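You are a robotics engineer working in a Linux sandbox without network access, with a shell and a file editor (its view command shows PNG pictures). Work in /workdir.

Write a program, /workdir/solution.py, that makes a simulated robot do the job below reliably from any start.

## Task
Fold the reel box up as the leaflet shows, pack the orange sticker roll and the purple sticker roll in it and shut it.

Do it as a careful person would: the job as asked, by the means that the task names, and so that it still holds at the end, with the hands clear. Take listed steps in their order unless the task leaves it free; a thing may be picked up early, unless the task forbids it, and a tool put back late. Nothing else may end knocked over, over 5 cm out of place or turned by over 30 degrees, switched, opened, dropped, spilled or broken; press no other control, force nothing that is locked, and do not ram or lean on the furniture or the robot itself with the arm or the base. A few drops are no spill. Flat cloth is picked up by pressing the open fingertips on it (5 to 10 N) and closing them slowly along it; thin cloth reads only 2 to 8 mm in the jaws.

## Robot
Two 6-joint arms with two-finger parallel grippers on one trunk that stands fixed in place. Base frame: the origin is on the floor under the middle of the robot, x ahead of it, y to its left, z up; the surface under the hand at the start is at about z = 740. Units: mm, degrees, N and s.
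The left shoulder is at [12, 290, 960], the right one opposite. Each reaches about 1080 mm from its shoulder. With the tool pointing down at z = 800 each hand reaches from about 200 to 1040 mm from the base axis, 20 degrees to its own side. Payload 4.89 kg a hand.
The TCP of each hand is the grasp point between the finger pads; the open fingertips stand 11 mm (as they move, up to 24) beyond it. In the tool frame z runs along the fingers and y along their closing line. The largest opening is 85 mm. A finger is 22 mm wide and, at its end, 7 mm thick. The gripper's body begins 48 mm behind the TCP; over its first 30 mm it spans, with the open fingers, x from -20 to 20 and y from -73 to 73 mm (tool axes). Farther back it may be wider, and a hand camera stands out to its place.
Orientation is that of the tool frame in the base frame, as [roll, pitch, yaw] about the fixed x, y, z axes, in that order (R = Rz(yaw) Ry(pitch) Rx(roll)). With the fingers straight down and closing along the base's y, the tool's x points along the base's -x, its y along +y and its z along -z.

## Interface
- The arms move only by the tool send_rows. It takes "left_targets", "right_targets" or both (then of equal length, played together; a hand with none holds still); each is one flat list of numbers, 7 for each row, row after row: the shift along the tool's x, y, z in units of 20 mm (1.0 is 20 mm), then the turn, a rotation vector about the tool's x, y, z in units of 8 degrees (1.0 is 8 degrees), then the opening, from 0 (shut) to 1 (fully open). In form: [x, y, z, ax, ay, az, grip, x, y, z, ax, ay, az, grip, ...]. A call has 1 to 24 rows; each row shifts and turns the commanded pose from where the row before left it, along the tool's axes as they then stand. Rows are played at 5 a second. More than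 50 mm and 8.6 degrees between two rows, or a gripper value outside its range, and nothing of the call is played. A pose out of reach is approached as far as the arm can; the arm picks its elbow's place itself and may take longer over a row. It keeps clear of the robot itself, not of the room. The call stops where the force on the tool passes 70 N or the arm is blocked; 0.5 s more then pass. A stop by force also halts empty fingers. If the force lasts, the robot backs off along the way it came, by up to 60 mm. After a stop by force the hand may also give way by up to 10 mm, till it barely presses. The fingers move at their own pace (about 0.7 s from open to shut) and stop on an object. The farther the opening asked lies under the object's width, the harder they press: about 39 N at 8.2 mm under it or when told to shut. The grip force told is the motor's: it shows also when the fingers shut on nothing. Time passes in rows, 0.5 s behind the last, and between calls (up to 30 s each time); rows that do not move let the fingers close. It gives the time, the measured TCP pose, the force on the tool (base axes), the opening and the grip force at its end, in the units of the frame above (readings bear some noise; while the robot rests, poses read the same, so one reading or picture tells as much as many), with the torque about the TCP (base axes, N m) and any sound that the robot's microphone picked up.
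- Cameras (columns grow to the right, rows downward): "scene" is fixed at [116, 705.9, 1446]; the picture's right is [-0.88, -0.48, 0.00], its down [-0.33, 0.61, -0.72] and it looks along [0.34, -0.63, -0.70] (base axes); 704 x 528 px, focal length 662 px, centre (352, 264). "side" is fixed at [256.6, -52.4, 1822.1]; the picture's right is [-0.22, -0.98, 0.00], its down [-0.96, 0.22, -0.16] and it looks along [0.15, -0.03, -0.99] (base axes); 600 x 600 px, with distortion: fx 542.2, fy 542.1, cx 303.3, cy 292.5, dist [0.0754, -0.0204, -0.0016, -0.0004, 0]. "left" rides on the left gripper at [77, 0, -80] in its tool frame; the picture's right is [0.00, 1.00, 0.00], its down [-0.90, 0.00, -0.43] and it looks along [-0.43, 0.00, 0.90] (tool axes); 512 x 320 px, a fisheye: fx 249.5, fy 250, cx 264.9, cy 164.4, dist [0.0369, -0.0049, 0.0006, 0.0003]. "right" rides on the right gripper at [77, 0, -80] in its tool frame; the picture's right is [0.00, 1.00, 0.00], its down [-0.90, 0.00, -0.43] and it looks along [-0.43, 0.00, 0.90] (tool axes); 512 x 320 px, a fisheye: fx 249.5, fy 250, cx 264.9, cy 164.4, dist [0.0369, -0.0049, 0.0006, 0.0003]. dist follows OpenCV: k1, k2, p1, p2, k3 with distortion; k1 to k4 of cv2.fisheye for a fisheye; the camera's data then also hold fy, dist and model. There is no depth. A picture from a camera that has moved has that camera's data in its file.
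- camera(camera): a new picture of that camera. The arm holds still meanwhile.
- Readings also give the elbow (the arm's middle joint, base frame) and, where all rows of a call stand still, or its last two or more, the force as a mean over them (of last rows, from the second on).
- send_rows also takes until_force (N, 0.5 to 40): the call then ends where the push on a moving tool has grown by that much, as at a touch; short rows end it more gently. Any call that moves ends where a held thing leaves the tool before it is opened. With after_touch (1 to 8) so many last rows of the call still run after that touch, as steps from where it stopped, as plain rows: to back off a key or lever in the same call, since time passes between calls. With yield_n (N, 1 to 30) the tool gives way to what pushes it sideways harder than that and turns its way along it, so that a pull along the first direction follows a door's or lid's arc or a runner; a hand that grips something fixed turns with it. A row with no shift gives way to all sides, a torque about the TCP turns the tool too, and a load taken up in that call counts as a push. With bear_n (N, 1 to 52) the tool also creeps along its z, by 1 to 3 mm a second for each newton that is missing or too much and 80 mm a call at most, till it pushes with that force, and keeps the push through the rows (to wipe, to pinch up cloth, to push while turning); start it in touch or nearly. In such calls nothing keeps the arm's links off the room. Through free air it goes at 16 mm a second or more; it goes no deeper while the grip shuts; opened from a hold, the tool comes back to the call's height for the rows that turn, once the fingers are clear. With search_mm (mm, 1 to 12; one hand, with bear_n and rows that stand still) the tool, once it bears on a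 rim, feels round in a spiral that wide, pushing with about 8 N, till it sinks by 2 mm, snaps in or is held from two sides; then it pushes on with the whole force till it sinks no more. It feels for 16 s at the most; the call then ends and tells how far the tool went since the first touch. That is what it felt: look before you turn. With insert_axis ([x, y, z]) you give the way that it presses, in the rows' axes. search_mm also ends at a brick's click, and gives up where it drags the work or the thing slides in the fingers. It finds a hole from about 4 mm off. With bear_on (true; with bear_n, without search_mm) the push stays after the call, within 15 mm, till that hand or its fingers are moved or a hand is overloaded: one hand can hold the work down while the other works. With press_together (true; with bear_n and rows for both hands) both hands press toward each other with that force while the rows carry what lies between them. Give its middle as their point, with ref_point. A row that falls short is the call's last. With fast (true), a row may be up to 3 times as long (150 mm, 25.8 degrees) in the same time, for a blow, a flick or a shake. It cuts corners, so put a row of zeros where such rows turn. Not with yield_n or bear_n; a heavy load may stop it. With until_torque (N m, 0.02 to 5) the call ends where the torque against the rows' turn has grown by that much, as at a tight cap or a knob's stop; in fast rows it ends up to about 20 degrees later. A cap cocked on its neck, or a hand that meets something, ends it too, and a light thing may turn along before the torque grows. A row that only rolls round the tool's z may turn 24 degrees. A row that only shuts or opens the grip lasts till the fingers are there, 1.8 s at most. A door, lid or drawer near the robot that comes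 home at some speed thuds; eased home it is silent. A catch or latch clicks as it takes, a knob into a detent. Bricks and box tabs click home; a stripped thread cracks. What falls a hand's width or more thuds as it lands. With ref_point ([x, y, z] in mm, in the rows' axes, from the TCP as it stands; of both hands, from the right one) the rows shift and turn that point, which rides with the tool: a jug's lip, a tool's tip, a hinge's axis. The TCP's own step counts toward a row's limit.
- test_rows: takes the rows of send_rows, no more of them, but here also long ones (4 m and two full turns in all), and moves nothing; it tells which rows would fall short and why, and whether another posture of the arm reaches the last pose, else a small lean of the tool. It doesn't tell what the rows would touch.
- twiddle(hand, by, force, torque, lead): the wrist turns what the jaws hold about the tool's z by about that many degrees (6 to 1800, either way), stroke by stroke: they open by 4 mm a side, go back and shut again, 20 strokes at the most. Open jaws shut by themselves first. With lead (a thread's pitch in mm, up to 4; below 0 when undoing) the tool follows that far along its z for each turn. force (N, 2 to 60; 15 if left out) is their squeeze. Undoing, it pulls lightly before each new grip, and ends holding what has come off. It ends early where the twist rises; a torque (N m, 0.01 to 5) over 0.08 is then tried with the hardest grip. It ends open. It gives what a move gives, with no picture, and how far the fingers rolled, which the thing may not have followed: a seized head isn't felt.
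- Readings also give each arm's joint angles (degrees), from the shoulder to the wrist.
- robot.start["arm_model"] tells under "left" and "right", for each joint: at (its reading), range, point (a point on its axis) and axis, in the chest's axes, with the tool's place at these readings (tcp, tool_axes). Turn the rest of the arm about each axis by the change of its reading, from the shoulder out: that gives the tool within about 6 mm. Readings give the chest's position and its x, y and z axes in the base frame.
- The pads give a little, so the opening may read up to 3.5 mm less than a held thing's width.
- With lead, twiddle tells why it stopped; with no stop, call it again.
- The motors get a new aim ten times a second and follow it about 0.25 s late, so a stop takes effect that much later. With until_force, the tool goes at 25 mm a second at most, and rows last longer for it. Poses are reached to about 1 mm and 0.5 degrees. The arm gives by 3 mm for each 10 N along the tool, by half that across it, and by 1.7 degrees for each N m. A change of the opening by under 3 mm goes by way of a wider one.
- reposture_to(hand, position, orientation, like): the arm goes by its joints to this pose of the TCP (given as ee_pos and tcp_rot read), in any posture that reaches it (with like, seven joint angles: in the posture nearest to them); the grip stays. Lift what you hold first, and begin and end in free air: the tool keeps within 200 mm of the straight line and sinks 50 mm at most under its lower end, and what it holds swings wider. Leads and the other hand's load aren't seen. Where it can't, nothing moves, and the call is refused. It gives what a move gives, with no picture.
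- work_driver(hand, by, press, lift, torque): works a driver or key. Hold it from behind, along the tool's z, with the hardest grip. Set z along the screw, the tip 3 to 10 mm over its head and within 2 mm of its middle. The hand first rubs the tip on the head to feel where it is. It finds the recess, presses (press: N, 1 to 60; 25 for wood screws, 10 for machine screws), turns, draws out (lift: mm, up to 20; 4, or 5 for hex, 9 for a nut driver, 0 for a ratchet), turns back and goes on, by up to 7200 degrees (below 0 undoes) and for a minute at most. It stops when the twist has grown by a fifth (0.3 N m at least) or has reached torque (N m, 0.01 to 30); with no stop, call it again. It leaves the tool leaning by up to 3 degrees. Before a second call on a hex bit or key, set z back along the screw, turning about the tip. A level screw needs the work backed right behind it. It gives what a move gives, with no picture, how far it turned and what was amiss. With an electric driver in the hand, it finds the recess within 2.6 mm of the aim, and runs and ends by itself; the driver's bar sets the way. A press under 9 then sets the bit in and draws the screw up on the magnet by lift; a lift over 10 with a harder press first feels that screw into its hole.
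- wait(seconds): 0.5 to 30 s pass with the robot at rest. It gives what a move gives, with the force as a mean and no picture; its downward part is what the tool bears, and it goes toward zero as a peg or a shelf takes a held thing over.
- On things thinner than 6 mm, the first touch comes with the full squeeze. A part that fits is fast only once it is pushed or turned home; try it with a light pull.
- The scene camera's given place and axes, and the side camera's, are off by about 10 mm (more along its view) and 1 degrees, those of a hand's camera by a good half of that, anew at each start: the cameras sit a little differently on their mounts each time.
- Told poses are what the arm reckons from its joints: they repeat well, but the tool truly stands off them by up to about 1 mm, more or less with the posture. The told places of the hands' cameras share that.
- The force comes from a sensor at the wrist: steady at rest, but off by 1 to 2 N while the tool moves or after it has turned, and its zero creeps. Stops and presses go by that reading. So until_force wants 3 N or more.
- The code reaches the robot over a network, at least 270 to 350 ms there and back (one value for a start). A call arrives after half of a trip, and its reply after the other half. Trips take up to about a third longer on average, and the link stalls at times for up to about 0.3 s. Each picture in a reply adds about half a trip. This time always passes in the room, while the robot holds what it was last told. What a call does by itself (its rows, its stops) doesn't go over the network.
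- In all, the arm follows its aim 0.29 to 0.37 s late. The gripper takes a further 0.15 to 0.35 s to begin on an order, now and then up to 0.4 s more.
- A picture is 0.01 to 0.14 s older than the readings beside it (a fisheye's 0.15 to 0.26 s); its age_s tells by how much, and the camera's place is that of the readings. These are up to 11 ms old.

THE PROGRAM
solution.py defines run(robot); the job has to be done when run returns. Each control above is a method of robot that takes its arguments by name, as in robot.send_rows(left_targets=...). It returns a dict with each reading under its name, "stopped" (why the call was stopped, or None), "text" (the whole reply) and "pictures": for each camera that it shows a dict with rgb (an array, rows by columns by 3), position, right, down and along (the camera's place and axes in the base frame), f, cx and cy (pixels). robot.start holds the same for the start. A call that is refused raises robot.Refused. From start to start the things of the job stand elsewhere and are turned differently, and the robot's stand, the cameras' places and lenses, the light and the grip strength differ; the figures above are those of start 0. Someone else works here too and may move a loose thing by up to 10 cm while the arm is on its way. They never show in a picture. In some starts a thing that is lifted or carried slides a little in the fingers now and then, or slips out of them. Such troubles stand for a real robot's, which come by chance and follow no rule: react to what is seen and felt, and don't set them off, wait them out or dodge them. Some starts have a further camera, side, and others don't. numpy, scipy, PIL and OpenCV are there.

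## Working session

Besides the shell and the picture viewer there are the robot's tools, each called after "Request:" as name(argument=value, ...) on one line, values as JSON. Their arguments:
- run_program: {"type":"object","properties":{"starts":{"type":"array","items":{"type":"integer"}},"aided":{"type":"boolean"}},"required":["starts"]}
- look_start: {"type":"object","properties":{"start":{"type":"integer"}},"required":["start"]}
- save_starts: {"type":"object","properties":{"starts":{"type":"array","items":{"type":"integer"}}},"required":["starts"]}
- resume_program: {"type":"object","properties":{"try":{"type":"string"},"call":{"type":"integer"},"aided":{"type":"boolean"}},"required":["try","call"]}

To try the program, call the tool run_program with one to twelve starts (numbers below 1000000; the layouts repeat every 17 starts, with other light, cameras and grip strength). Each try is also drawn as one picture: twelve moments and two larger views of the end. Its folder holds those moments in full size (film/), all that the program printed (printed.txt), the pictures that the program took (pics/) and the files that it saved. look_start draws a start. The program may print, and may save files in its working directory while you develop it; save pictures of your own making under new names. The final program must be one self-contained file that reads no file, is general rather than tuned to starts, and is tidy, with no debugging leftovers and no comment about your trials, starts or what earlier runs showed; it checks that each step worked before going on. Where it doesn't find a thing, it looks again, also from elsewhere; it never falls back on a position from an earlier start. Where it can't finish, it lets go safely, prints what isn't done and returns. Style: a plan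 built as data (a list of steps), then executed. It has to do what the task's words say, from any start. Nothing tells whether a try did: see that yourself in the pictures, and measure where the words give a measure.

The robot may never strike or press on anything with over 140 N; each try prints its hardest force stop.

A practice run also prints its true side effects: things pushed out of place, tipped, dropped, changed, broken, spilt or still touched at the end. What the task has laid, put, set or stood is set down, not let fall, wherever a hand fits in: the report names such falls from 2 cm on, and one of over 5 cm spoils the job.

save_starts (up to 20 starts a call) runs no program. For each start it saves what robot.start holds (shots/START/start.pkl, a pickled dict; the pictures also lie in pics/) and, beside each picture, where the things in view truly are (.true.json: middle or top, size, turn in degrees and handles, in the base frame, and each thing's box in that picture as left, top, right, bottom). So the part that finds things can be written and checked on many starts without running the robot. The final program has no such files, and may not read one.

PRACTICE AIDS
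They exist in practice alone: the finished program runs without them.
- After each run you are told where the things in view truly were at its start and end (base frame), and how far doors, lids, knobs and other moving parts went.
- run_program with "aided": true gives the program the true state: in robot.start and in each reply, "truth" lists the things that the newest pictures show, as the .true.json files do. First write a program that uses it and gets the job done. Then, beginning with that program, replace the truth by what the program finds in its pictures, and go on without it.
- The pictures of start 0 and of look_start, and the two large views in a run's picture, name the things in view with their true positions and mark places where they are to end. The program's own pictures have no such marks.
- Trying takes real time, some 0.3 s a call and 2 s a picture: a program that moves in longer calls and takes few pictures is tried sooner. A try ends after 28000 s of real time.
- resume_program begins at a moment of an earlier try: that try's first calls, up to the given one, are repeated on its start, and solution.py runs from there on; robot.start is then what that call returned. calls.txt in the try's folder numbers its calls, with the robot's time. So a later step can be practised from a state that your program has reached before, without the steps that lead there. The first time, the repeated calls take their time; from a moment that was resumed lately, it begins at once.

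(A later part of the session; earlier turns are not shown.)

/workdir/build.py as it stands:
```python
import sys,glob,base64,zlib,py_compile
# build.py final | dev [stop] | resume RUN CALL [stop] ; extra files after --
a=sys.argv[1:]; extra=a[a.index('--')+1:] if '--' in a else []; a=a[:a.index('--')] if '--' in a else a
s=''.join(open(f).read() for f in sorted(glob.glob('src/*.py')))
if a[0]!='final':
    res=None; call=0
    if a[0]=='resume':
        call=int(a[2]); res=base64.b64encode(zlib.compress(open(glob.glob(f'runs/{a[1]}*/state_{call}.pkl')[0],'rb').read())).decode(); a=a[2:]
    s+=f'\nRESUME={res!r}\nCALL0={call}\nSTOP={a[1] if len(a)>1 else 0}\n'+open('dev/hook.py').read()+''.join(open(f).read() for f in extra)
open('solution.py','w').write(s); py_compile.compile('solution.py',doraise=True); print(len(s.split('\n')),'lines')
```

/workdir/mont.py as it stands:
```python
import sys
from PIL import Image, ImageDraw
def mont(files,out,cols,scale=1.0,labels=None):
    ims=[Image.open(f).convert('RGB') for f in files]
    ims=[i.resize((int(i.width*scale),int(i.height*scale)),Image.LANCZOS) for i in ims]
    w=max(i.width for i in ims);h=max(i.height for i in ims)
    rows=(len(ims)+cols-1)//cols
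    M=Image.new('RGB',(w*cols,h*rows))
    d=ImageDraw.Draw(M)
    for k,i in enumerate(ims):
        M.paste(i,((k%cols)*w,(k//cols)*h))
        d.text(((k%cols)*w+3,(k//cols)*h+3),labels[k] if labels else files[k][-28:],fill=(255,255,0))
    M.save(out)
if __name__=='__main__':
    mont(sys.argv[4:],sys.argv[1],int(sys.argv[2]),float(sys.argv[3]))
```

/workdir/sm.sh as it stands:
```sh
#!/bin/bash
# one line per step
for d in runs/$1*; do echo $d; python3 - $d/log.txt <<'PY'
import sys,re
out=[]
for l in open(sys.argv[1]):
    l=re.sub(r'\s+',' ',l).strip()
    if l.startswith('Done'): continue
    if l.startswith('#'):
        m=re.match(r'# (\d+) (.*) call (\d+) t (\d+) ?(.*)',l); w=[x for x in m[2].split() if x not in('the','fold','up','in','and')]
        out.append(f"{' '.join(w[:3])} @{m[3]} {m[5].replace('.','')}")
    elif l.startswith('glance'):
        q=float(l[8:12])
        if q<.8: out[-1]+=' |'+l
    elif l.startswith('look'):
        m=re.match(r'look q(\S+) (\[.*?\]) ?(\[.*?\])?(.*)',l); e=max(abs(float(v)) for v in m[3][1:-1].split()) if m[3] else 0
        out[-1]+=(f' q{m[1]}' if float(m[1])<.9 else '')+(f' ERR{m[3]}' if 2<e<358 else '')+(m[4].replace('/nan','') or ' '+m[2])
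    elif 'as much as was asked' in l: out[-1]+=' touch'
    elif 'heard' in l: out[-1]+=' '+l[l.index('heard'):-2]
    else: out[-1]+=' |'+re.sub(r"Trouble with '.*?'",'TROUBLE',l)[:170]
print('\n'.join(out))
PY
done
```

Request:
run_program(starts=[39,40,45,38,51,53], aided=true)

```text
start 39: the program ran to its end; ended at 816 s after 369 calls; force stops 0; side effects: none; picture: runs/058_start39/film.png
truly, at the start (base frame, mm): reel box middle [696.0, 158.0, 741.0], turned -41.0 degrees; sticker roll middle [451.0, 8.0, 750.0], turned 138.0 degrees; reel box inside top [697.0, 159.0, 743.0], turned -41.0 degrees; sticker roll middle [745.0, -85.0, 750.0], turned -108.0 degrees; reel box left side middle [622.0, 222.0, 741.0], turned to -0.0 degrees (shut 90.0, open 0.0); reel box left back ear middle [689.0, 300.0, 741.0], turned to 0.0 degrees (shut 90.0, open 0.0); reel box left front ear middle [553.0, 143.0, 741.0], turned to -0.0 degrees (shut 90.0, open 0.0); reel box back wall middle [764.0, 236.0, 741.0], turned to -0.0 degrees (shut 90.0, open 0.0); reel box left lid wing middle [764.0, 370.0, 741.0], turned to 0.0 degrees (shut 90.0, open 0.0); reel box front wall middle [629.0, 80.0, 741.0], turned to -0.0 degrees (shut 90.0, open 0.0); reel box wall top middle [611.0, 59.0, 741.0], turned to -0.0 degrees (shut 90.0, open 0.0); reel box lid middle [828.0, 310.0, 741.0], turned to 0.0 degrees (shut 90.0, open 0.0); reel box inner wall middle [593.0, 39.0, 741.0], turned to 0.0 degrees (shut 90.0, open 0.0); reel box right side middle [770.0, 94.0, 741.0], turned to -0.0 degrees (shut 90.0, open 0.0); reel box right back ear middle [838.0, 171.0, 741.0], turned to 0.0 degrees (shut 90.0, open 0.0); reel box right front ear middle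 [702.0, 14.0, 741.0], turned to -0.0 degrees (shut 90.0, open 0.0)
truly, at the end (base frame, mm): reel box middle [638.0, 148.0, 741.0], turned -29.0 degrees; sticker roll middle [663.0, 134.0, 753.0], turned 109.0 degrees; reel box inside top [639.0, 149.0, 743.0], turned -29.0 degrees; sticker roll middle [607.0, 167.0, 753.0], turned -138.0 degrees; reel box wall top middle [600.0, 82.0, 790.0], turned to 85.3 degrees (shut 90.0, open 0.0); reel box lid flap middle [604.0, 89.0, 770.0], turned to 87.1 degrees (shut 90.0, open 0.0); reel box lid middle [641.0, 154.0, 790.0], turned to 92.5 degrees (shut 90.0, open 0.0); reel box inner wall middle [602.0, 85.0, 766.0], turned to 93.8 degrees (shut 90.0, open 0.0); reel box front wall middle [599.0, 79.0, 766.0], turned to 89.4 degrees (shut 90.0, open 0.0); reel box left front ear middle [562.0, 103.0, 765.0], turned to 89.6 degrees (shut 90.0, open 0.0); reel box right front ear middle [639.0, 60.0, 765.0], turned to 89.6 degrees (shut 90.0, open 0.0); reel box left lid wing middle [581.0, 184.0, 771.0], turned to 96.1 degrees (shut 90.0, open 0.0); reel box right lid wing middle [699.0, 118.0, 771.0], turned to 95.8 degrees (shut 90.0, open 0.0); reel box right side middle [702.0, 112.0, 766.0], turned to 91.5 degrees (shut 90.0, open 0.0); reel box left side middle [574.0, 184.0, 766.0], turned to 91.5 degrees (shut 90.0, open 0.0); reel box back wall middle [677.0, 218.0, 766.0], turned to 87.4 degrees (shut 90.0, open 0.0)
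truly, parts that move: reel box left side turns from 90 (shut) to 0 (open) degrees: -0 at the start, -0 to 159.2 on the way, 91.5 at the end; reel box left back ear turns from 90 (shut) to 0 (open) degrees: 0 at the start, -73.4 to 158.4 on the way, 90.3 at the end; reel box left front ear turns from 90 (shut) to 0 (open) degrees: -0 at the start, -73.5 to 161.1 on the way, 89.6 at the end; reel box back wall turns from 90 (shut) to 0 (open) degrees: -0 at the start, -0.1 to 90.6 on the way, 87.4 at the end; reel box left lid wing turns from 90 (shut) to 0 (open) degrees: 0 at the start, 0 to 161.6 on the way, 96.1 at the end; reel box front wall turns from 90 (shut) to 0 (open) degrees: -0 at the start, -0.8 to 91 on the way, 89.4 at the end; reel box wall top turns from 90 (shut) to 0 (open) degrees: -0 at the start, -0.3 to 98.5 on the way, 85.3 at the end; reel box lid turns from 90 (shut) to 0 (open) degrees: 0 at the start, -2.9 to 92.5 on the way, 92.5 at the end
The box is folded, packed and shut.

start 40: the program ran to its end; ended at 795 s after 370 calls; force stops 0; side effects: none; picture: runs/058_start40/film.png
truly, at the start (base frame, mm): reel box middle [727.0, 91.0, 741.0], turned -169.0 degrees; sticker roll middle [533.0, 25.0, 750.0], turned 76.0 degrees; reel box inside top [727.0, 90.0, 743.0], turned -169.0 degrees; sticker roll middle [595.0, -106.0, 750.0], turned 57.0 degrees; reel box right lid wing middle [678.0, -126.0, 741.0], turned to 0.0 degrees (shut 90.0, open 0.0); reel box right back ear middle [650.0, -28.0, 741.0], turned to 0.0 degrees (shut 90.0, open 0.0); reel box lid middle [764.0, -106.0, 741.0], turned to 0.0 degrees (shut 90.0, open 0.0); reel box right side middle [630.0, 73.0, 741.0], turned to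 -0.0 degrees (shut 90.0, open 0.0); reel box right front ear middle [611.0, 177.0, 741.0], turned to -0.0 degrees (shut 90.0, open 0.0); reel box lid flap middle [781.0, -198.0, 741.0], turned to 0.0 degrees (shut 90.0, open 0.0); reel box back wall middle [746.0, -10.0, 741.0], turned to -0.0 degrees (shut 90.0, open 0.0); reel box wall top middle [703.0, 220.0, 741.0], turned to -0.0 degrees (shut 90.0, open 0.0); reel box front wall middle [708.0, 193.0, 741.0], turned to -0.0 degrees (shut 90.0, open 0.0); reel box inner wall middle [698.0, 246.0, 741.0], turned to 0.0 degrees (shut 90.0, open 0.0); reel box left lid wing middle [851.0, -93.0, 741.0], turned to 0.0 degrees (shut 90.0, open 0.0); reel box left back ear middle [842.0, 9.0, 741.0], turned to 0.0 degrees (shut 90.0, open 0.0)
truly, at the end (base frame, mm): reel box middle [719.0, 80.0, 741.0], turned -165.0 degrees; sticker roll middle [746.0, 86.0, 753.0], turned 90.0 degrees; reel box inside top [720.0, 79.0, 743.0], turned -165.0 degrees; sticker roll middle [682.0, 69.0, 753.0], turned 71.0 degrees; reel box wall top middle [699.0, 154.0, 790.0], turned to 85.8 degrees (shut 90.0, open 0.0); reel box lid middle [721.0, 73.0, 788.0], turned to 93.9 degrees (shut 90.0, open 0.0); reel box front wall middle [699.0, 157.0, 766.0], turned to 89.4 degrees (shut 90.0, open 0.0); reel box inner wall middle [700.0, 150.0, 766.0], turned to 93.3 degrees (shut 90.0, open 0.0); reel box lid flap middle [702.0, 146.0, 766.0], turned to 85.8 degrees (shut 90.0, open 0.0); reel box left front ear middle [742.0, 165.0, 765.0], turned to 89.6 degrees (shut 90.0, open 0.0); reel box right front ear middle [657.0, 142.0, 765.0], turned to 89.6 degrees (shut 90.0, open 0.0); reel box left lid wing middle [785.0, 93.0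, 769.0], turned to 96.4 degrees (shut 90.0, open 0.0); reel box right lid wing middle [655.0, 58.0, 769.0], turned to 95.0 degrees (shut 90.0, open 0.0); reel box back wall middle [740.0, 3.0, 766.0], turned to 87.5 degrees (shut 90.0, open 0.0); reel box left side middle [790.0, 99.0, 766.0], turned to 91.5 degrees (shut 90.0, open 0.0); reel box right side middle [648.0, 61.0, 766.0], turned to 91.5 degrees (shut 90.0, open 0.0)
truly, parts that move: reel box right lid wing turns from 90 (shut) to 0 (open) degrees: 0 at the start, 0 to 161.4 on the way, 95 at the end; reel box right back ear turns from 90 (shut) to 0 (open) degrees: 0 at the start, -73.1 to 158.5 on the way, 89.7 at the end; reel box lid turns from 90 (shut) to 0 (open) degrees: 0 at the start, -2.6 to 93.9 on the way, 93.9 at the end; reel box right side turns from 90 (shut) to 0 (open) degrees: -0 at the start, -0 to 159.1 on the way, 91.5 at the end; reel box right front ear turns from 90 (shut) to 0 (open) degrees: -0 at the start, -73.1 to 158.9 on the way, 89.6 at the end; reel box lid flap turns from 90 (shut) to 0 (open) degrees: 0 at the start, 0 to 100.7 on the way, 85.8 at the end; reel box back wall turns from 90 (shut) to 0 (open) degrees: -0 at the start, -0.1 to 90.6 on the way, 87.5 at the end; reel box wall top turns from 90 (shut) to 0 (open) degrees: -0 at the start, -0.3 to 98.5 on the way, 85.8 at the end
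The box is folded, packed and shut.

start 45: the program ran to its end; ended at 832 s after 410 calls; force stops 0; side effects: none; picture: runs/058_start45/film.png
truly, at the start (base frame, mm): reel box middle [397.0, 118.0, 741.0], turned -9.0 degrees; sticker roll middle [419.0, -134.0, 750.0], turned 21.0 degrees; reel box inside top [397.0, 119.0, 743.0], turned -9.0 degrees; sticker roll middle [613.0, -18.0, 750.0], turned 22.0 degrees; leaflet middle [705.0, 260.0, 873.0], turned -100.0 degrees; reel box right lid wing middle [517.0, 305.0, 741.0], turned to 0.0 degrees (shut 90.0, open 0.0); reel box right back ear middle [510.0, 203.0, 741.0], turned to 0.0 degrees (shut 90.0, open 0.0); reel box lid middle [430.0, 316.0, 741.0], turned to 0.0 degrees (shut 90.0, open 0.0); reel box right side middle [494.0, 101.0, 741.0], turned to -0.0 degrees (shut 90.0, open 0.0); reel box back wall middle [414.0, 219.0, 741.0], turned to -0.0 degrees (shut 90.0, open 0.0); reel box right front ear middle [476.0, -2.0, 741.0], turned to -0.0 degrees (shut 90.0, open 0.0); reel box lid flap middle [445.0, 408.0, 741.0], turned to 0.0 degrees (shut 90.0, open 0.0); reel box inner wall middle [371.0, -38.0, 741.0], turned to 0.0 degrees (shut 90.0, open 0.0); reel box wall top middle [375.0, -11.0, 741.0], turned to -0.0 degrees (shut 90.0, open 0.0); reel box front wall middle [380.0, 16.0, 741.0], turned to -0.0 degrees (shut 90.0, open 0.0); reel box left lid wing middle [344.0, 334.0, 741.0], turned to 0.0 degrees (shut 90.0, open 0.0)
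truly, at the end (base frame, mm): reel box middle [413.0, 89.0, 741.0], turned 2.0 degrees; sticker roll middle [441.0, 89.0, 753.0], turned 23.0 degrees; reel box inside top [413.0, 91.0, 743.0], turned 2.0 degrees; sticker roll middle [374.0, 87.0, 753.0], turned -5.0 degrees; reel box wall top middle [416.0, 13.0, 789.0], turned to 90.9 degrees (shut 90.0, open 0.0); reel box lid flap middle [416.0, 21.0, 767.0], turned to 86.1 degrees (shut 90.0, open 0.0); reel box front wall middle [416.0, 10.0, 766.0], turned to 89.4 degrees (shut 90.0, open 0.0); reel box lid middle [413.0, 96.0, 788.0], turned to 93.6 degrees (shut 90.0, open 0.0); reel box inner wall middle [416.0, 17.0, 766.0], turned to 88.3 degrees (shut 90.0, open 0.0); reel box left front ear middle [372.0, 12.0, 765.0], turned to 89.6 degrees (shut 90.0, open 0.0); reel box right front ear middle [460.0, 15.0, 765.0], turned to 89.6 degrees (shut 90.0, open 0.0); reel box right lid wing middle [481.0, 96.0, 770.0], turned to 96.3 degrees (shut 90.0, open 0.0); reel box left lid wing middle [344.0, 91.0, 770.0], turned to 91.8 degrees (shut 90.0, open 0.0); reel box back wall middle [410.0, 169.0, 766.0], turned to 87.5 degrees (shut 90.0, open 0.0); reel box left side middle [340.0, 86.0, 766.0], turned to 91.5 degrees (shut 90.0, open 0.0); reel box right side middle [487.0, 92.0, 766.0], turned to 91.5 degrees (shut 90.0, open 0.0)
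truly, parts that move: reel box right lid wing turns from 90 (shut) to 0 (open) degrees: 0 at the start, 0 to 162 on the way, 96.3 at the end; reel box right back ear turns from 90 (shut) to 0 (open) degrees: 0 at the start, -74.8 to 157.2 on the way, 89.5 at the end; reel box lid turns from 90 (shut) to 0 (open) degrees: 0 at the start, -2.8 to 93.6 on the way, 93.6 at the end; reel box right side turns from 90 (shut) to 0 (open) degrees: -0 at the start, -0 to 159.6 on the way, 91.5 at the end; reel box back wall turns from 90 (shut) to 0 (open) degrees: -0 at the start, -0.2 to 90.6 on the way, 87.5 at the end; reel box right front ear turns from 90 (shut) to 0 (open) degrees: -0 at the start, -74.9 to 157.8 on the way, 89.6 at the end; reel box lid flap turns from 90 (shut) to 0 (open) degrees: 0 at the start, 0 to 96.6 on the way, 86.1 at the end; reel box inner wall turns from 90 (shut) to 0 (open) degrees: 0 at the start, 0 to 108.8 on the way, 88.3 at the end
Trouble with 'lift the back wall off the table': the back wall stands at 5 degrees
The box is folded, packed and shut.

start 38: the program ran to its end; ended at 849 s after 387 calls; force stops 0; side effects: none; picture: runs/058_start38/film.png
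truly, at the start (base frame, mm): reel box middle [730.0, 169.0, 741.0], turned -62.0 degrees; sticker roll middle [498.0, -54.0, 750.0], turned 141.0 degrees; reel box inside top [731.0, 170.0, 743.0], turned -62.0 degrees; sticker roll middle [636.0, -109.0, 750.0], turned 105.0 degrees; reel box left front ear middle [591.0, 205.0, 741.0], turned to -0.0 degrees (shut 90.0, open 0.0); reel box left side middle [683.0, 256.0, 741.0], turned to -0.0 degrees (shut 90.0, open 0.0); reel box left back ear middle [773.0, 304.0, 741.0], turned to 0.0 degrees (shut 90.0, open 0.0); reel box front wall middle [639.0, 120.0, 741.0], turned to -0.0 degrees (shut 90.0, open 0.0); reel box wall top middle [615.0, 107.0, 741.0], turned to -0.0 degrees (shut 90.0, open 0.0); reel box inner wall middle [591.0, 94.0, 741.0], turned to 0.0 degrees (shut 90.0, open 0.0); reel box right front ear middle [684.0, 33.0, 741.0], turned to -0.0 degrees (shut 90.0, open 0.0); reel box back wall middle [821.0, 218.0, 741.0], turned to -0.0 degrees (shut 90.0, open 0.0); reel box left lid wing middle [868.0, 344.0, 741.0], turned to 0.0 degrees (shut 90.0, open 0.0); reel box right side middle [777.0, 83.0, 741.0], turned to -0.0 degrees (shut 90.0, open 0.0); leaflet middle [980.0, -30.0, 873.0], turned -131.0 degrees; reel box lid middle [907.0, 265.0, 741.0], turned to 0.0 degrees (shut 90.0, open 0.0)
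truly, at the end (base frame, mm): reel box middle [655.0, 109.0, 741.0], turned -24.0 degrees; sticker roll middle [683.0, 98.0, 753.0], turned 117.0 degrees; reel box inside top [656.0, 111.0, 743.0], turned -24.0 degrees; sticker roll middle [622.0, 125.0, 753.0], turned 81.0 degrees; reel box wall top middle [624.0, 40.0, 790.0], turned to 86.3 degrees (shut 90.0, open 0.0); reel box lid middle [658.0, 116.0, 788.0], turned to 93.6 degrees (shut 90.0, open 0.0); reel box lid flap middle [627.0, 48.0, 767.0], turned to 86.1 degrees (shut 90.0, open 0.0); reel box front wall middle [622.0, 37.0, 766.0], turned to 89.4 degrees (shut 90.0, open 0.0); reel box inner wall middle [625.0, 43.0, 766.0], turned to 92.9 degrees (shut 90.0, open 0.0); reel box right front ear middle [664.0, 22.0, 765.0], turned to 89.6 degrees (shut 90.0, open 0.0); reel box left front ear middle [583.0, 58.0, 765.0], turned to 89.6 degrees (shut 90.0, open 0.0); reel box right lid wing middle [718.0, 85.0, 770.0], turned to 95.6 degrees (shut 90.0, open 0.0); reel box left lid wing middle [595.0, 141.0, 770.0], turned to 96.8 degrees (shut 90.0, open 0.0); reel box back wall middle [688.0, 182.0, 766.0], turned to 87.5 degrees (shut 90.0, open 0.0); reel box right side middle [722.0, 79.0, 766.0], turned to 91.5 degrees (shut 90.0, open 0.0); reel box left side middle [588.0, 139.0, 766.0], turned to 91.5 degrees (shut 90.0, open 0.0)
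truly, parts that move: reel box left front ear turns from 90 (shut) to 0 (open) degrees: -0 at the start, -75.5 to 167.5 on the way, 89.6 at the end; reel box left side turns from 90 (shut) to 0 (open) degrees: -0 at the start, -0 to 159.8 on the way, 91.5 at the end; reel box left back ear turns from 90 (shut) to 0 (open) degrees: 0 at the start, -75.4 to 158.4 on the way, 89.5 at the end; reel box front wall turns from 90 (shut) to 0 (open) degrees: -0 at the start, -0.3 to 91.1 on the way, 89.4 at the end; reel box wall top turns from 90 (shut) to 0 (open) degrees: -0 at the start, -0.3 to 98.4 on the way, 86.3 at the end; reel box inner wall turns from 90 (shut) to 0 (open) degrees: 0 at the start, 0 to 109.9 on the way, 92.9 at the end; reel box right front ear turns from 90 (shut) to 0 (open) degrees: -0 at the start, -71.7 to 157.1 on the way, 89.6 at the end; reel box back wall turns from 90 (shut) to 0 (open) degrees: -0 at the start, -0.7 to 90.6 on the way, 87.5 at the end
The box is folded, packed and shut.

start 51: the program ran to its end; ended at 827 s after 384 calls; force stops 0; side effects: none; picture: runs/058_start51/film.png
truly, at the start (base frame, mm): reel box middle [329.0, 63.0, 741.0], turned -17.0 degrees; sticker roll middle [436.0, -152.0, 750.0], turned -94.0 degrees; reel box inside top [329.0, 65.0, 743.0], turned -17.0 degrees; sticker roll middle [472.0, -287.0, 750.0], turned -150.0 degrees; leaflet middle [707.0, 197.0, 873.0], turned -108.0 degrees; reel box right lid wing middle [471.0, 234.0, 741.0], turned to 0.0 degrees (shut 90.0, open 0.0); reel box right back ear middle [452.0, 134.0, 741.0], turned to 0.0 degrees (shut 90.0, open 0.0); reel box lid middle [386.0, 256.0, 741.0], turned to 0.0 degrees (shut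 90.0, open 0.0); reel box lid flap middle [413.0, 346.0, 741.0], turned to 0.0 degrees (shut 90.0, open 0.0); reel box right side middle [423.0, 35.0, 741.0], turned to -0.0 degrees (shut 90.0, open 0.0); reel box back wall middle [358.0, 162.0, 741.0], turned to -0.0 degrees (shut 90.0, open 0.0); reel box left lid wing middle [303.0, 284.0, 741.0], turned to 0.0 degrees (shut 90.0, open 0.0)
truly, at the end (base frame, mm): reel box middle [398.0, 85.0, 741.0], turned -10.0 degrees; sticker roll middle [427.0, 80.0, 753.0], turned -104.0 degrees; reel box inside top [399.0, 87.0, 743.0], turned -10.0 degrees; sticker roll middle [360.0, 93.0, 753.0], turned -159.0 degrees; reel box wall top middle [385.0, 10.0, 790.0], turned to 88.0 degrees (shut 90.0, open 0.0); reel box lid middle [400.0, 92.0, 788.0], turned to 93.5 degrees (shut 90.0, open 0.0); reel box lid flap middle [387.0, 18.0, 768.0], turned to 86.2 degrees (shut 90.0, open 0.0); reel box front wall middle [385.0, 7.0, 766.0], turned to 89.4 degrees (shut 90.0, open 0.0); reel box inner wall middle [386.0, 14.0, 766.0], turned to 91.2 degrees (shut 90.0, open 0.0); reel box left front ear middle [341.0, 18.0, 765.0], turned to 89.6 degrees (shut 90.0, open 0.0); reel box right front ear middle [429.0, 3.0, 765.0], turned to 89.6 degrees (shut 90.0, open 0.0); reel box left lid wing middle [331.0, 101.0, 770.0], turned to 92.4 degrees (shut 90.0, open 0.0); reel box right lid wing middle [466.0, 78.0, 770.0], turned to 95.5 degrees (shut 90.0, open 0.0); reel box back wall middle [412.0, 164.0, 766.0], turned to 87.4 degrees (shut 90.0, open 0.0); reel box left side middle [326.0, 98.0, 766.0], turned to 90.5 degrees (shut 90.0, open 0.0); reel box right side middle [471.0, 72.0, 766.0], turned to 91.6 degrees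 (shut 90.0, open 0.0)
truly, parts that move: reel box right lid wing turns from 90 (shut) to 0 (open) degrees: 0 at the start, 0 to 160.6 on the way, 95.5 at the end; reel box right back ear turns from 90 (shut) to 0 (open) degrees: 0 at the start, -74.8 to 156.2 on the way, 89.5 at the end; reel box lid turns from 90 (shut) to 0 (open) degrees: 0 at the start, -2.5 to 93.5 on the way, 93.5 at the end; reel box lid flap turns from 90 (shut) to 0 (open) degrees: 0 at the start, 0 to 101.7 on the way, 86.2 at the end; reel box right side turns from 90 (shut) to 0 (open) degrees: -0 at the start, -0 to 159.6 on the way, 91.6 at the end; reel box back wall turns from 90 (shut) to 0 (open) degrees: -0 at the start, -0.1 to 90.6 on the way, 87.4 at the end; reel box left lid wing turns from 90 (shut) to 0 (open) degrees: 0 at the start, 0 to 161.1 on the way, 92.4 at the end; reel box right front ear turns from 90 (shut) to 0 (open) degrees: -0 at the start, -74.8 to 156.7 on the way, 89.6 at the end
The box is folded, packed and shut.

start 53: the program ran to its end; ended at 905 s after 445 calls; force stops 2, the hardest at 76 N; side effects: none; picture: runs/058_start53/film.png
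truly, at the start (base frame, mm): reel box middle [644.0, 143.0, 741.0], turned 30.0 degrees; sticker roll middle [796.0, -81.0, 750.0], turned -159.0 degrees; reel box inside top [644.0, 144.0, 743.0], turned 30.0 degrees; sticker roll middle [866.0, -169.0, 750.0], turned 114.0 degrees; reel box back wall middle [593.0, 232.0, 741.0], turned to -0.0 degrees (shut 90.0, open 0.0); reel box lid middle [544.0, 317.0, 741.0], turned to -0.0 degrees (shut 90.0, open 0.0); reel box left back ear middle [508.0, 183.0, 741.0], turned to 0.0 degrees (shut 90.0, open 0.0); reel box left lid wing middle [466.0, 276.0, 741.0], turned to 0.0 degrees (shut 90.0, open 0.0); reel box right back ear middle [678.0, 281.0, 741.0], turned to 0.0 degrees (shut 90.0, open 0.0); reel box right lid wing middle [618.0, 364.0, 741.0], turned to 0.0 degrees (shut 90.0, open 0.0); reel box lid flap middle [497.0, 398.0, 741.0], turned to 0.0 degrees (shut 90.0, open 0.0); reel box left side middle [560.0, 94.0, 741.0], turned to -0.0 degrees (shut 90.0, open 0.0); reel box right side middle [729.0, 192.0, 741.0], turned to -0.0 degrees (shut 90.0, open 0.0); reel box front wall middle [696.0, 54.0, 741.0], turned to -0.0 degrees (shut 90.0, open 0.0); reel box left front ear middle [612.0, 3.0, 741.0], turned to -0.0 degrees (shut 90.0, open 0.0); reel box right front ear middle [782.0, 101.0, 741.0], turned to -0.0 degrees (shut 90.0, open 0.0)
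truly, at the end (base frame, mm): reel box middle [611.0, 70.0, 741.0], turned 21.0 degrees; sticker roll middle [636.0, 81.0, 753.0], turned -139.0 degrees; reel box inside top [610.0, 72.0, 743.0], turned 21.0 degrees; sticker roll middle [575.0, 57.0, 753.0], turned 134.0 degrees; reel box lid flap middle [592.0, 121.0, 933.0], turned to 41.6 degrees (shut 90.0, open 0.0); reel box lid middle [579.0, 154.0, 851.0], turned to 52.7 degrees (shut 90.0, open 0.0); reel box left lid wing middle [522.0, 112.0, 849.0], turned to 92.7 degrees (shut 90.0, open 0.0); reel box right lid wing middle [649.0, 160.0, 849.0], turned to 96.6 degrees (shut 90.0, open 0.0); reel box wall top middle [638.0, -1.0, 790.0], turned to 90.1 degrees (shut 90.0, open 0.0); reel box inner wall middle [636.0, 3.0, 766.0], turned to 89.1 degrees (shut 90.0, open 0.0); reel box front wall middle [639.0, -4.0, 766.0], turned to 89.4 degrees (shut 90.0, open 0.0); reel box left front ear middle [596.0, -16.0, 765.0], turned to 89.6 degrees (shut 90.0, open 0.0); reel box left back ear middle [541.0, 124.0, 765.0], turned to 92.5 degrees (shut 90.0, open 0.0); reel box right front ear middle [679.0, 15.0, 765.0], turned to 89.6 degrees (shut 90.0, open 0.0); reel box back wall middle [578.0, 158.0, 761.0], turned to 52.3 degrees (shut 90.0, open 0.0); reel box right back ear middle [627.0, 158.0, 765.0], turned to 90.3 degrees (shut 90.0, open 0.0)
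truly, parts that move: reel box back wall turns from 90 (shut) to 0 (open) degrees: -0 at the start, -0.7 to 90.7 on the way, 52.3 at the end; reel box lid turns from 90 (shut) to 0 (open) degrees: -0 at the start, -2.8 to 86.9 on the way, 52.7 at the end; reel box left back ear turns from 90 (shut) to 0 (open) degrees: 0 at the start, -72.6 to 160.5 on the way, 92.5 at the end; reel box left lid wing turns from 90 (shut) to 0 (open) degrees: 0 at the start, 0 to 164.1 on the way, 92.7 at the end; reel box right back ear turns from 90 (shut) to 0 (open) degrees: 0 at the start, -74.8 to 156.6 on the way, 90.3 at the end; reel box right lid wing turns from 90 (shut) to 0 (open) degrees: 0 at the start, -0.4 to 162.6 on the way, 96.6 at the end; reel box lid flap turns from 90 (shut) to 0 (open) degrees: 0 at the start, 0 to 96.2 on the way, 41.6 at the end; reel box left side turns from 90 (shut) to 0 (open) degrees: -0 at the start, -0 to 159 on the way, 91.5 at the end
Trouble with 'shut the lid': the back wall stands at 48 degrees
Trouble with 'shut the lid': the back wall stands at 48 degrees
Trouble with 'shut the lid': the back wall stands at 50 degrees
Trouble with 'shut the lid': stopped in row 23 (left hand): the force on the tool passed its limit at 76 N (the readings are from after the stop); the commanded pose is now the measured one
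Trouble with 'shut the lid': stopped in row 21 (right hand): the force on the tool passed its limit at 70 N (the readings are from after the stop); the commanded pose is now the measured one
Not done: shut the lid
```

```bash
cd /workdir && ./sm.sh 058_start53; ./sm.sh 058 | grep -E "^runs|\||ERR| q0|shut|back wall|flap"; ls runs/058_start53/pics | tail -40 | tr '\n' ' '
```

```text
runs/058_start53
find blank rolls @0 
far side @20 [40] fs=95/95 ffe=-42/-42 fbe=-43/-42
near side @44 [39] ns=95/94 nfe=-41/-41 nbe=-41/-41
near front ear @70 [60] nfe=89/91 ns=86/85
far back ear @83 [80] fbe=88/90 fs=86/86
near back ear @96 [79] nbe=88/92 ns=87/86
far front ear @109 [-15] |slide lid 76 [645.8 144.5 29.8] -> [585.8 84.5 19.8] [584. 84.2 19.6] ffe=93/90 fs=87/87
set far side @137 [119] fs=92/92
set near side @148 [100] ns=93/92
lift front wall @159 [46] fw=21/21
front wall @181 [98] fw=49/51 wt=33/40 iw=13/2
roll inner wall @194 [102] heard: click, click fw=92/89 wt=91/90 iw=90/89
lift back wall @212 [36] bw=13/17 l=1/-2
stand back wall @233 [81] bw=37/40 l=2/-0 f=12/11
far wing @251 [6] fw=98/97 bw=42/39 l=-6/0
near wing @269 [81] nw=93/98 bw=40/38 l=-6/-1
flap @287 [55] f=48/53 bw=35/36 l=0/-0
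pack orange roll @304  touch [592.1 85.9 22. ]
pack purple roll @325  touch [592.1 85.9 22. ]
shut lid @346 [84] bw=48/50 l=45/42 f=53/55 |TROUBLE: the back wall stands at 48 degrees bw=48/50 l=44/42 f=53/55
shut lid @373 [91] bw=48/51 l=51/47 f=48/55 |TROUBLE: the back wall stands at 48 degrees bw=48/51 l=51/47 f=47/55
shut lid @399 [96] bw=50/52 l=55/52 f=39/42 |TROUBLE: the back wall stands at 50 degrees bw=49/52 l=55/52 f=38/42
shut lid @425 [96] |TEXT 432 882.2 ['stopped in row 23 (left hand): the force on the tool passed its limit at 76 N (the readings are from after the stop); the commanded pose is now the measu |TROUBLE: stopped in row 23 (left hand): the force on the tool passed its limit at 76 N (the readings are from after the stop); the commanded pose is now the measured one bw=50/52 l=55/53 f=35/42
shut lid @437 [109] |TEXT 444 903.2 ['stopped in row 21 (right hand): the force on the tool passed its limit at 70 N (the readings are from after the stop); the commanded pose is now the meas |TROUBLE: stopped in row 21 (right hand): the force on the tool passed its limit at 70 N (the readings are from after the stop); the commanded pose is now the measured one |Not done: shut the lid
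runs/058_start38
far front ear @96 [-42] |slide lid 76 [732.9 168.9 -61.3] -> [652.9 118.9 -26.3] [653.8 118.4 -26.6] ffe=93/91 fs=86/85
roll inner wall @193 [147] |TEXT 201 438.2 ['stopped in row 6 (right hand): the held thing left the tool; the commanded pose is now the measured one'] heard: click, click fw=89/89 wt=90/86 iw=90/93
lift back wall @214 [36] bw=18/17 l=-3/-2
stand back wall @236 [-7] |slide lid 73 [666.1 120.1 -29.6] -> [656.1 110.1 -24.6] [655.4 110.4 -24.7] bw=40/40 l=-0/-0 f=9/10
flap @305 [44] f=52/54 bw=35/39 l=5/-0
shut lid @364 [61] bw=87/88 l=88/94 f=88/86 |The box is folded, packed and shut.
runs/058_start39
lift back wall @196 [45] bw=13/11 l=-4/-2
stand back wall @218 [-155] |slide lid 73 [708.4 159.6 -44.5] -> [638.4 149.6 -29.5] [638.2 149.8 -29.7] bw=39/39 l=-0/-0 f=14/13
flap @287 [18] f=47/54 bw=39/36 l=-2/-0
shut lid @346 [40] bw=87/87 l=88/92 f=89/87 |The box is folded, packed and shut.
runs/058_start40
far back ear @109 [-13] |slide front 76 [ 730.9 93.1 -169.6] -> [ 710.9 73.1 -169.6] [ 710.3 73.6 -169.8] fbe=90/90 fs=86/85
lift back wall @211 [16] bw=17/16 l=-4/-2
stand back wall @234 [52] bw=40/40 l=0/-0 f=11/11
flap @288 [55] f=52/53 bw=42/40 l=-3/-0
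shut lid @347 [94] bw=86/88 l=88/94 f=89/86 |The box is folded, packed and shut.
runs/058_start45
far side @47 [-5] |slide lid -71 [400.1 117.7 -9.5] -> [380.1 97.7 -9.5] [380.9 97.3 -9.4] fs=96/95 ffe=-42/-42 fbe=-43/-42
lift back wall @212 [31] bw=5/4 l=-3/-2 |TROUBLE: the back wall stands at 5 degrees bw=6/4 l=-4/-2
lift back wall @237 [33] bw=18/18 l=-2/-2
stand back wall @259 [99] bw=40/40 l=0/-0 f=9/10
near wing @277 [-1] |slide lid 73 [385.2 99.6 -14.1] -> [405.2 89.6 0.9] [405.7 90.2 1.1] nw=97/97 bw=39/39 l=-1/-0
flap @328 [55] f=51/53 bw=40/38 l=-3/-0
shut lid @387 [61] bw=87/88 l=88/94 f=89/86 |The box is folded, packed and shut.
runs/058_start51
near side @45 [-15] |slide lid 71 [328.4 64.5 -16.7] -> [388.4 84.5 -11.7] [388.5 85.3 -12.1] ns=95/95 nfe=-42/-42 nbe=-42/-42
lift back wall @211 [45] bw=17/17 l=-2/-2
stand back wall @233 [99] bw=40/40 l=1/-0 f=10/11
far wing @269 [-4] |slide lid 73 [396.8 87.9 -14.7] -> [396.8 87.9 -9.7] [395.8 89.1 -9.9] fw=96/96 bw=43/39 l=-5/-0
flap @302 [55] f=51/54 bw=39/38 l=-1/-0
shut lid @361 [126] bw=88/87 l=87/94 f=90/86 |The box is folded, packed and shut.
runs/058_start53
far front ear @109 [-15] |slide lid 76 [645.8 144.5 29.8] -> [585.8 84.5 19.8] [584. 84.2 19.6] ffe=93/90 fs=87/87
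lift back wall @212 [36] bw=13/17 l=1/-2
stand back wall @233 [81] bw=37/40 l=2/-0 f=12/11
flap @287 [55] f=48/53 bw=35/36 l=0/-0
shut lid @346 [84] bw=48/50 l=45/42 f=53/55 |TROUBLE: the back wall stands at 48 degrees bw=48/50 l=44/42 f=53/55
shut lid @373 [91] bw=48/51 l=51/47 f=48/55 |TROUBLE: the back wall stands at 48 degrees bw=48/51 l=51/47 f=47/55
shut lid @399 [96] bw=50/52 l=55/52 f=39/42 |TROUBLE: the back wall stands at 50 degrees bw=49/52 l=55/52 f=38/42
shut lid @425 [96] |TEXT 432 882.2 ['stopped in row 23 (left hand): the force on the tool passed its limit at 76 N (the readings are from after the stop); the commanded pose is now the measu |TROUBLE: stopped in row 23 (left hand): the force on the tool passed its limit at 76 N (the readings are from after the stop); the commanded pose is now the measured one bw=50/52 l=55/53 f=35/42
shut lid @437 [109] |TEXT 444 903.2 ['stopped in row 21 (right hand): the force on the tool passed its limit at 70 N (the readings are from after the stop); the commanded pose is now the meas |TROUBLE: stopped in row 21 (right hand): the force on the tool passed its limit at 70 N (the readings are from after the stop); the commanded pose is now the measured one |Not done: shut the lid
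418_left.json 418_left.png 419_right.json 419_right.png 422_left.json 422_left.png 423_right.json 423_right.png 427_left.json 427_left.png 434_right.json 434_right.png 445_left.json 445_left.png 446_right.json 446_right.png 450_left.json 450_left.png 451_right.json 451_right.png 454_left.json 454_left.png 461_right.json 461_right.png 472_left.json 472_left.png 473_right.json 473_right.png 477_left.json 477_left.png 478_right.json 478_right.png 481_left.json 481_left.png 489_left.json 489_left.png 490_right.json 490_right.png 493_left.json 493_left.png 
```

View /workdir/runs/058_start53/film.png

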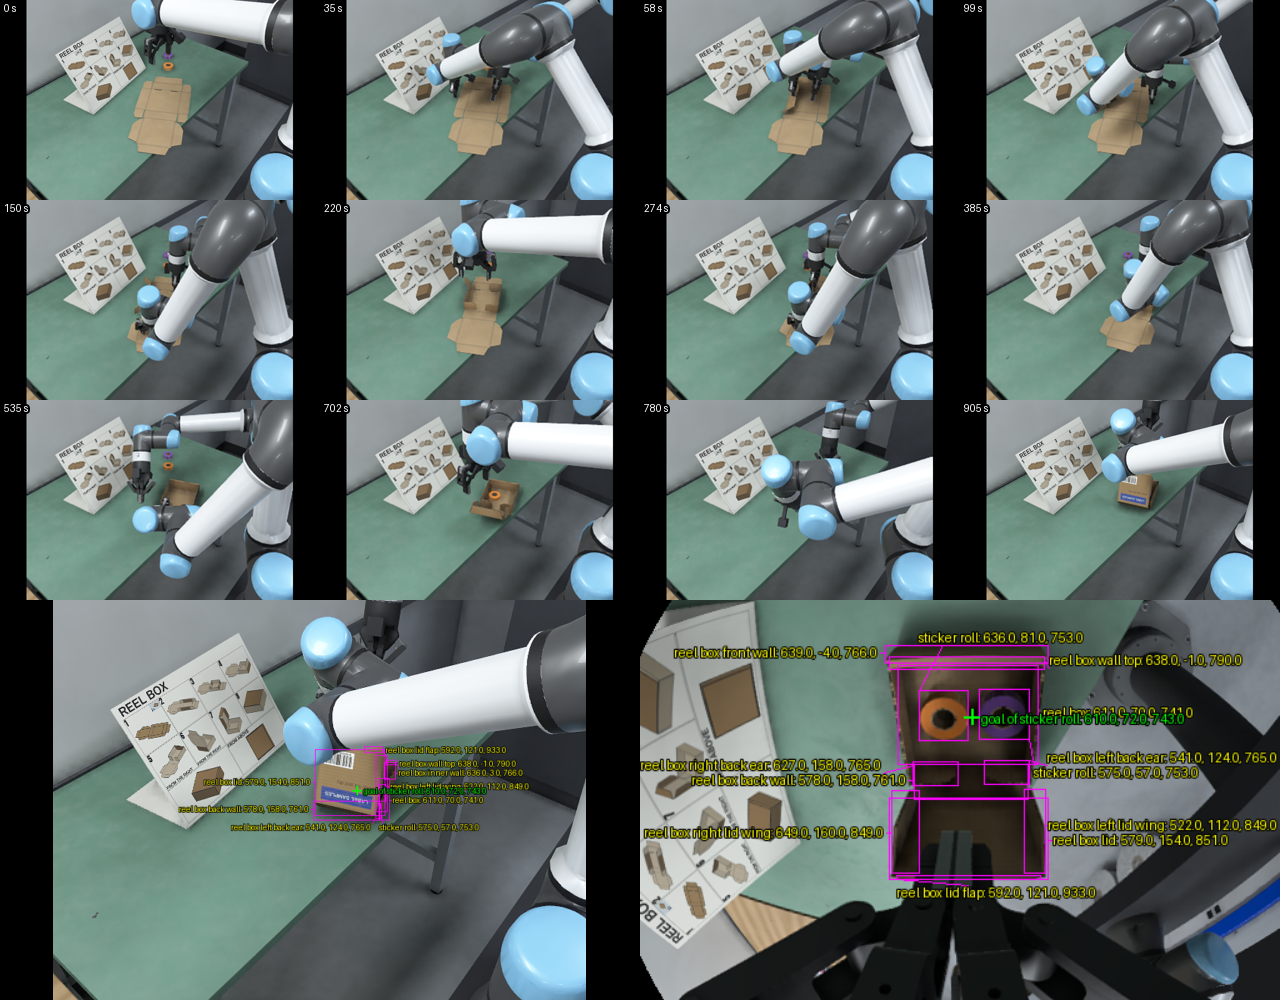

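```bash
cd /workdir && sed -n 344,375p runs/058_start53/calls.txt | cut -c1-220; ls runs/058_start53/pics/*.png | tail -32 | xargs -n1 basename | tr '\n' ' '; grep -n -A14 "shut the lid call 346" runs/058_start53/log.txt | cut -c1-200; cat dev/verbose.py dev/split.py dev/once.py
```

```text
344 730.9 s wait
345 731.2 s camera
346 731.6 s camera
347 733.8 s send_rows
348 735.1 s wait
349 735.4 s camera
350 737.7 s send_rows
351 739.5 s send_rows
352 741.6 s send_rows
353 747.2 s send_rows
354 748.5 s send_rows
355 750.6 s send_rows
356 751.9 s wait
357 752.2 s camera
358 753.5 s send_rows
359 756.3 s send_rows
360 759.8 s send_rows
361 762.1 s send_rows
362 763.8 s send_rows
363 766.6 s wait
364 767.7 s send_rows
365 768.8 s send_rows
366 771.1 s send_rows
367 772.4 s wait
368 772.6 s camera
369 773.1 s camera
370 774.8 s send_rows
371 776.0 s wait
372 776.3 s camera
373 776.8 s camera
374 779.8 s send_rows
375 781.1 s wait
356_right.png 359_right.png 365_right.png 372_left.png 373_right.png 378_right.png 382_right.png 387_right.png 394_left.png 395_right.png 398_left.png 407_right.png 418_left.png 419_right.png 422_left.png 423_right.png 427_left.png 434_right.png 445_left.png 446_right.png 450_left.png 451_right.png 454_left.png 461_right.png 472_left.png 473_right.png 477_left.png 478_right.png 481_left.png 489_left.png 490_right.png 493_left.png 81:# 19 shut the lid call 346 t 731 [84.]
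82-  glance q0.88 [ 0.7 -2.1  0.2]
83-  look q0.98 [596.6  78.2  21.5] [-0.4 -1.8 -0.5] bw=48/50 l=45/42 f=53/55
84-Trouble with 'shut the lid': the back wall stands at 48 degrees
85-  look q0.98 [596.7  78.7  21.5] [-0.3 -1.3 -0.5] bw=48/50 l=44/42 f=53/55
86-# 19 shut the lid call 373 t 776 [91.]
87-  glance q0.97 [-0.3  1.1  0.5]
88-  look q0.99 [596.1  84.8  20.9] [ 0.1 -1.2 -0.1] bw=48/51 l=51/47 f=48/55
89-Trouble with 'shut the lid': the back wall stands at 48 degrees
90-  look q0.98 [596.3  84.9  21. ] [ 0.3 -1.1  0. ] bw=48/51 l=51/47 f=47/55
91-# 19 shut the lid call 399 t 821 [96.]
92-  glance q0.96 [-0.2  1.6  0.7]
93-  look q0.98 [592.   97.6  20.9] [-0.  -1.4 -0.1] bw=50/52 l=55/52 f=39/42
94-Trouble with 'shut the lid': the back wall stands at 50 degrees
95-  look q0.98 [591.9  97.8  20.9] [-0.1 -1.2 -0.1] bw=49/52 l=55/52 f=38/42
_move=Arms.move; _jinit=Job.__init__
def _jinit2(s,r): _jinit(s,r); _S['job']=s
Job.__init__=_jinit2
def _move2(s,paths,*a,**k):
    try: return _move(s,paths,*a,**k)
    finally:
        b=_S['job'].box
        if min(s.tip(h)[2] for h in paths)<TABLE+VH:
            T=s.robot.T; cur={''.join(w[0] for w in n.split()):round(v['now']) for n,v in T.items() if 'now' in v}
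            if 'reel box' in T: cur['box']=tuple(round(v) for v in T['reel box']['centre'][:2])
            ch=' '.join(f'{n}={v}' for n,v in cur.items() if _S.get('a',{}).get(n,0)!=v); _S['a']=cur
            print('    ',s.robot.n,*[f"{h[0]} {b.local(s.tip(h))} e{(s.measured(h,0).place-s.aim[h].place)@b.axes} F{(s.force(h)@b.axes).round()} w{s.width(h):.0f}" for h in paths],ch)
Arms.move=_move2; VH=230

_jm=Job.move
def _jm2(s,step=40,swing=8,**paths):
    if len(paths)==1:
        (r,p),=paths.items()
        for q in p: _jm(s,step,swing,**{r:[q]})
    else: _jm(s,step,swing,**paths)
Job.move=_jm2
ATTEMPTS=1

ATTEMPTS=1
```

```bash
cd /workdir && P=runs/058_start53/pics; ls runs/058_start51/pics/*.png | tail -5; L=($(ls runs/058_start51/pics/*.png | tail -5)); python3 mont.py /tmp/m.png 3 1 $P/398_left.png $P/407_right.png $P/434_right.png ${L[1]} ${L[2]} $P/461_right.png; python3 build.py resume 058_start53 346 -- dev/verbose.py dev/split.py
```

```text
runs/058_start51/pics/411_right.png
runs/058_start51/pics/414_left.png
runs/058_start51/pics/423_right.png
runs/058_start51/pics/434_left.png
runs/058_start51/pics/435_right.png
1474 lines
```

View /tmp/m.png

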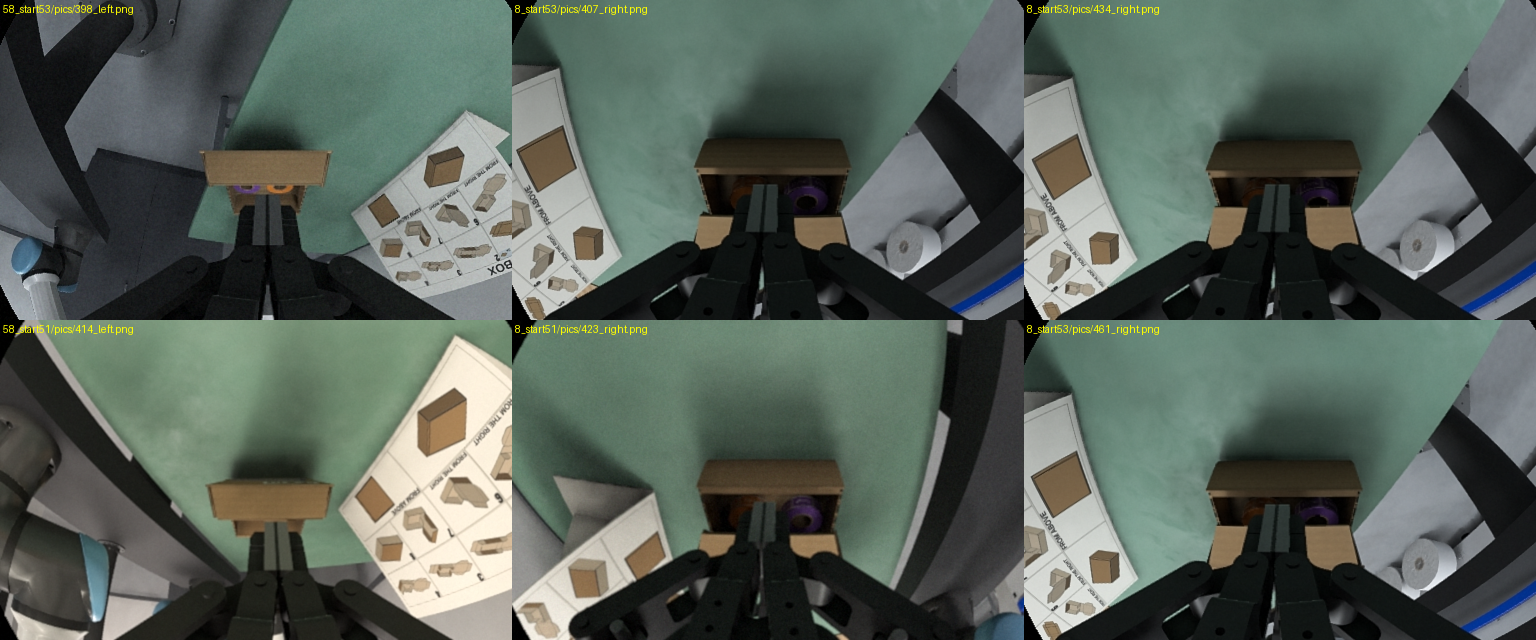

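Request:
resume_program(try="058_start53", call=346, aided=true)

```text
start 53: the program ran to its end; ended at 785 s after 36 calls; force stops 0; side effects: none; picture: runs/059_start53/film.png
truly, at the start (base frame, mm): reel box middle [644.0, 143.0, 741.0], turned 30.0 degrees; sticker roll middle [796.0, -81.0, 750.0], turned -159.0 degrees; reel box inside top [644.0, 144.0, 743.0], turned 30.0 degrees; sticker roll middle [866.0, -169.0, 750.0], turned 114.0 degrees; reel box back wall middle [593.0, 232.0, 741.0], turned to -0.0 degrees (shut 90.0, open 0.0); reel box lid middle [544.0, 317.0, 741.0], turned to -0.0 degrees (shut 90.0, open 0.0); reel box left back ear middle [508.0, 183.0, 741.0], turned to 0.0 degrees (shut 90.0, open 0.0); reel box left lid wing middle [466.0, 276.0, 741.0], turned to 0.0 degrees (shut 90.0, open 0.0); reel box right back ear middle [678.0, 281.0, 741.0], turned to 0.0 degrees (shut 90.0, open 0.0); reel box right lid wing middle [618.0, 364.0, 741.0], turned to 0.0 degrees (shut 90.0, open 0.0); reel box lid flap middle [497.0, 398.0, 741.0], turned to 0.0 degrees (shut 90.0, open 0.0); reel box left side middle [560.0, 94.0, 741.0], turned to -0.0 degrees (shut 90.0, open 0.0); reel box right side middle [729.0, 192.0, 741.0], turned to -0.0 degrees (shut 90.0, open 0.0); reel box front wall middle [696.0, 54.0, 741.0], turned to -0.0 degrees (shut 90.0, open 0.0); reel box left front ear middle [612.0, 3.0, 741.0], turned to -0.0 degrees (shut 90.0, open 0.0); reel box right front ear middle [782.0, 101.0, 741.0], turned to -0.0 degrees (shut 90.0, open 0.0)
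truly, at the end (base frame, mm): reel box middle [595.0, 85.0, 741.0], turned 21.0 degrees; sticker roll middle [621.0, 93.0, 753.0], turned -138.0 degrees; reel box inside top [595.0, 86.0, 743.0], turned 21.0 degrees; sticker roll middle [559.0, 69.0, 753.0], turned 135.0 degrees; reel box lid flap middle [619.0, 24.0, 805.0], turned to 91.6 degrees (shut 90.0, open 0.0); reel box wall top middle [623.0, 14.0, 790.0], turned to 89.6 degrees (shut 90.0, open 0.0); reel box lid middle [591.0, 94.0, 807.0], turned to 80.1 degrees (shut 90.0, open 0.0); reel box front wall middle [624.0, 11.0, 766.0], turned to 89.4 degrees (shut 90.0, open 0.0); reel box inner wall middle [622.0, 18.0, 766.0], turned to 89.5 degrees (shut 90.0, open 0.0); reel box left lid wing middle [532.0, 63.0, 790.0], turned to 97.9 degrees (shut 90.0, open 0.0); reel box right lid wing middle [657.0, 112.0, 790.0], turned to 96.7 degrees (shut 90.0, open 0.0); reel box left front ear middle [582.0, -2.0, 765.0], turned to 89.6 degrees (shut 90.0, open 0.0); reel box right front ear middle [664.0, 30.0, 765.0], turned to 89.6 degrees (shut 90.0, open 0.0); reel box back wall middle [566.0, 160.0, 766.0], turned to 86.1 degrees (shut 90.0, open 0.0); reel box left side middle [527.0, 58.0, 766.0], turned to 91.5 degrees (shut 90.0, open 0.0); reel box right side middle [663.0, 112.0, 766.0], turned to 91.5 degrees (shut 90.0, open 0.0)
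truly, parts that move: reel box back wall turns from 90 (shut) to 0 (open) degrees: -0 at the start, -0.7 to 90.6 on the way, 86.1 at the end; reel box lid turns from 90 (shut) to 0 (open) degrees: -0 at the start, -2.8 to 80.1 on the way, 80.1 at the end; reel box left back ear turns from 90 (shut) to 0 (open) degrees: 0 at the start, -72.6 to 160.5 on the way, 90.4 at the end; reel box left lid wing turns from 90 (shut) to 0 (open) degrees: 0 at the start, 0 to 164.1 on the way, 97.9 at the end; reel box right back ear turns from 90 (shut) to 0 (open) degrees: 0 at the start, -74.8 to 156.6 on the way, 90.2 at the end; reel box right lid wing turns from 90 (shut) to 0 (open) degrees: 0 at the start, -0.4 to 162.6 on the way, 96.7 at the end; reel box lid flap turns from 90 (shut) to 0 (open) degrees: 0 at the start, 0 to 97.7 on the way, 91.6 at the end; reel box left side turns from 90 (shut) to 0 (open) degrees: -0 at the start, -0 to 159 on the way, 91.5 at the end
Trouble with 'shut the lid': the lid stands at 80 degrees
Not done: shut the lid
```

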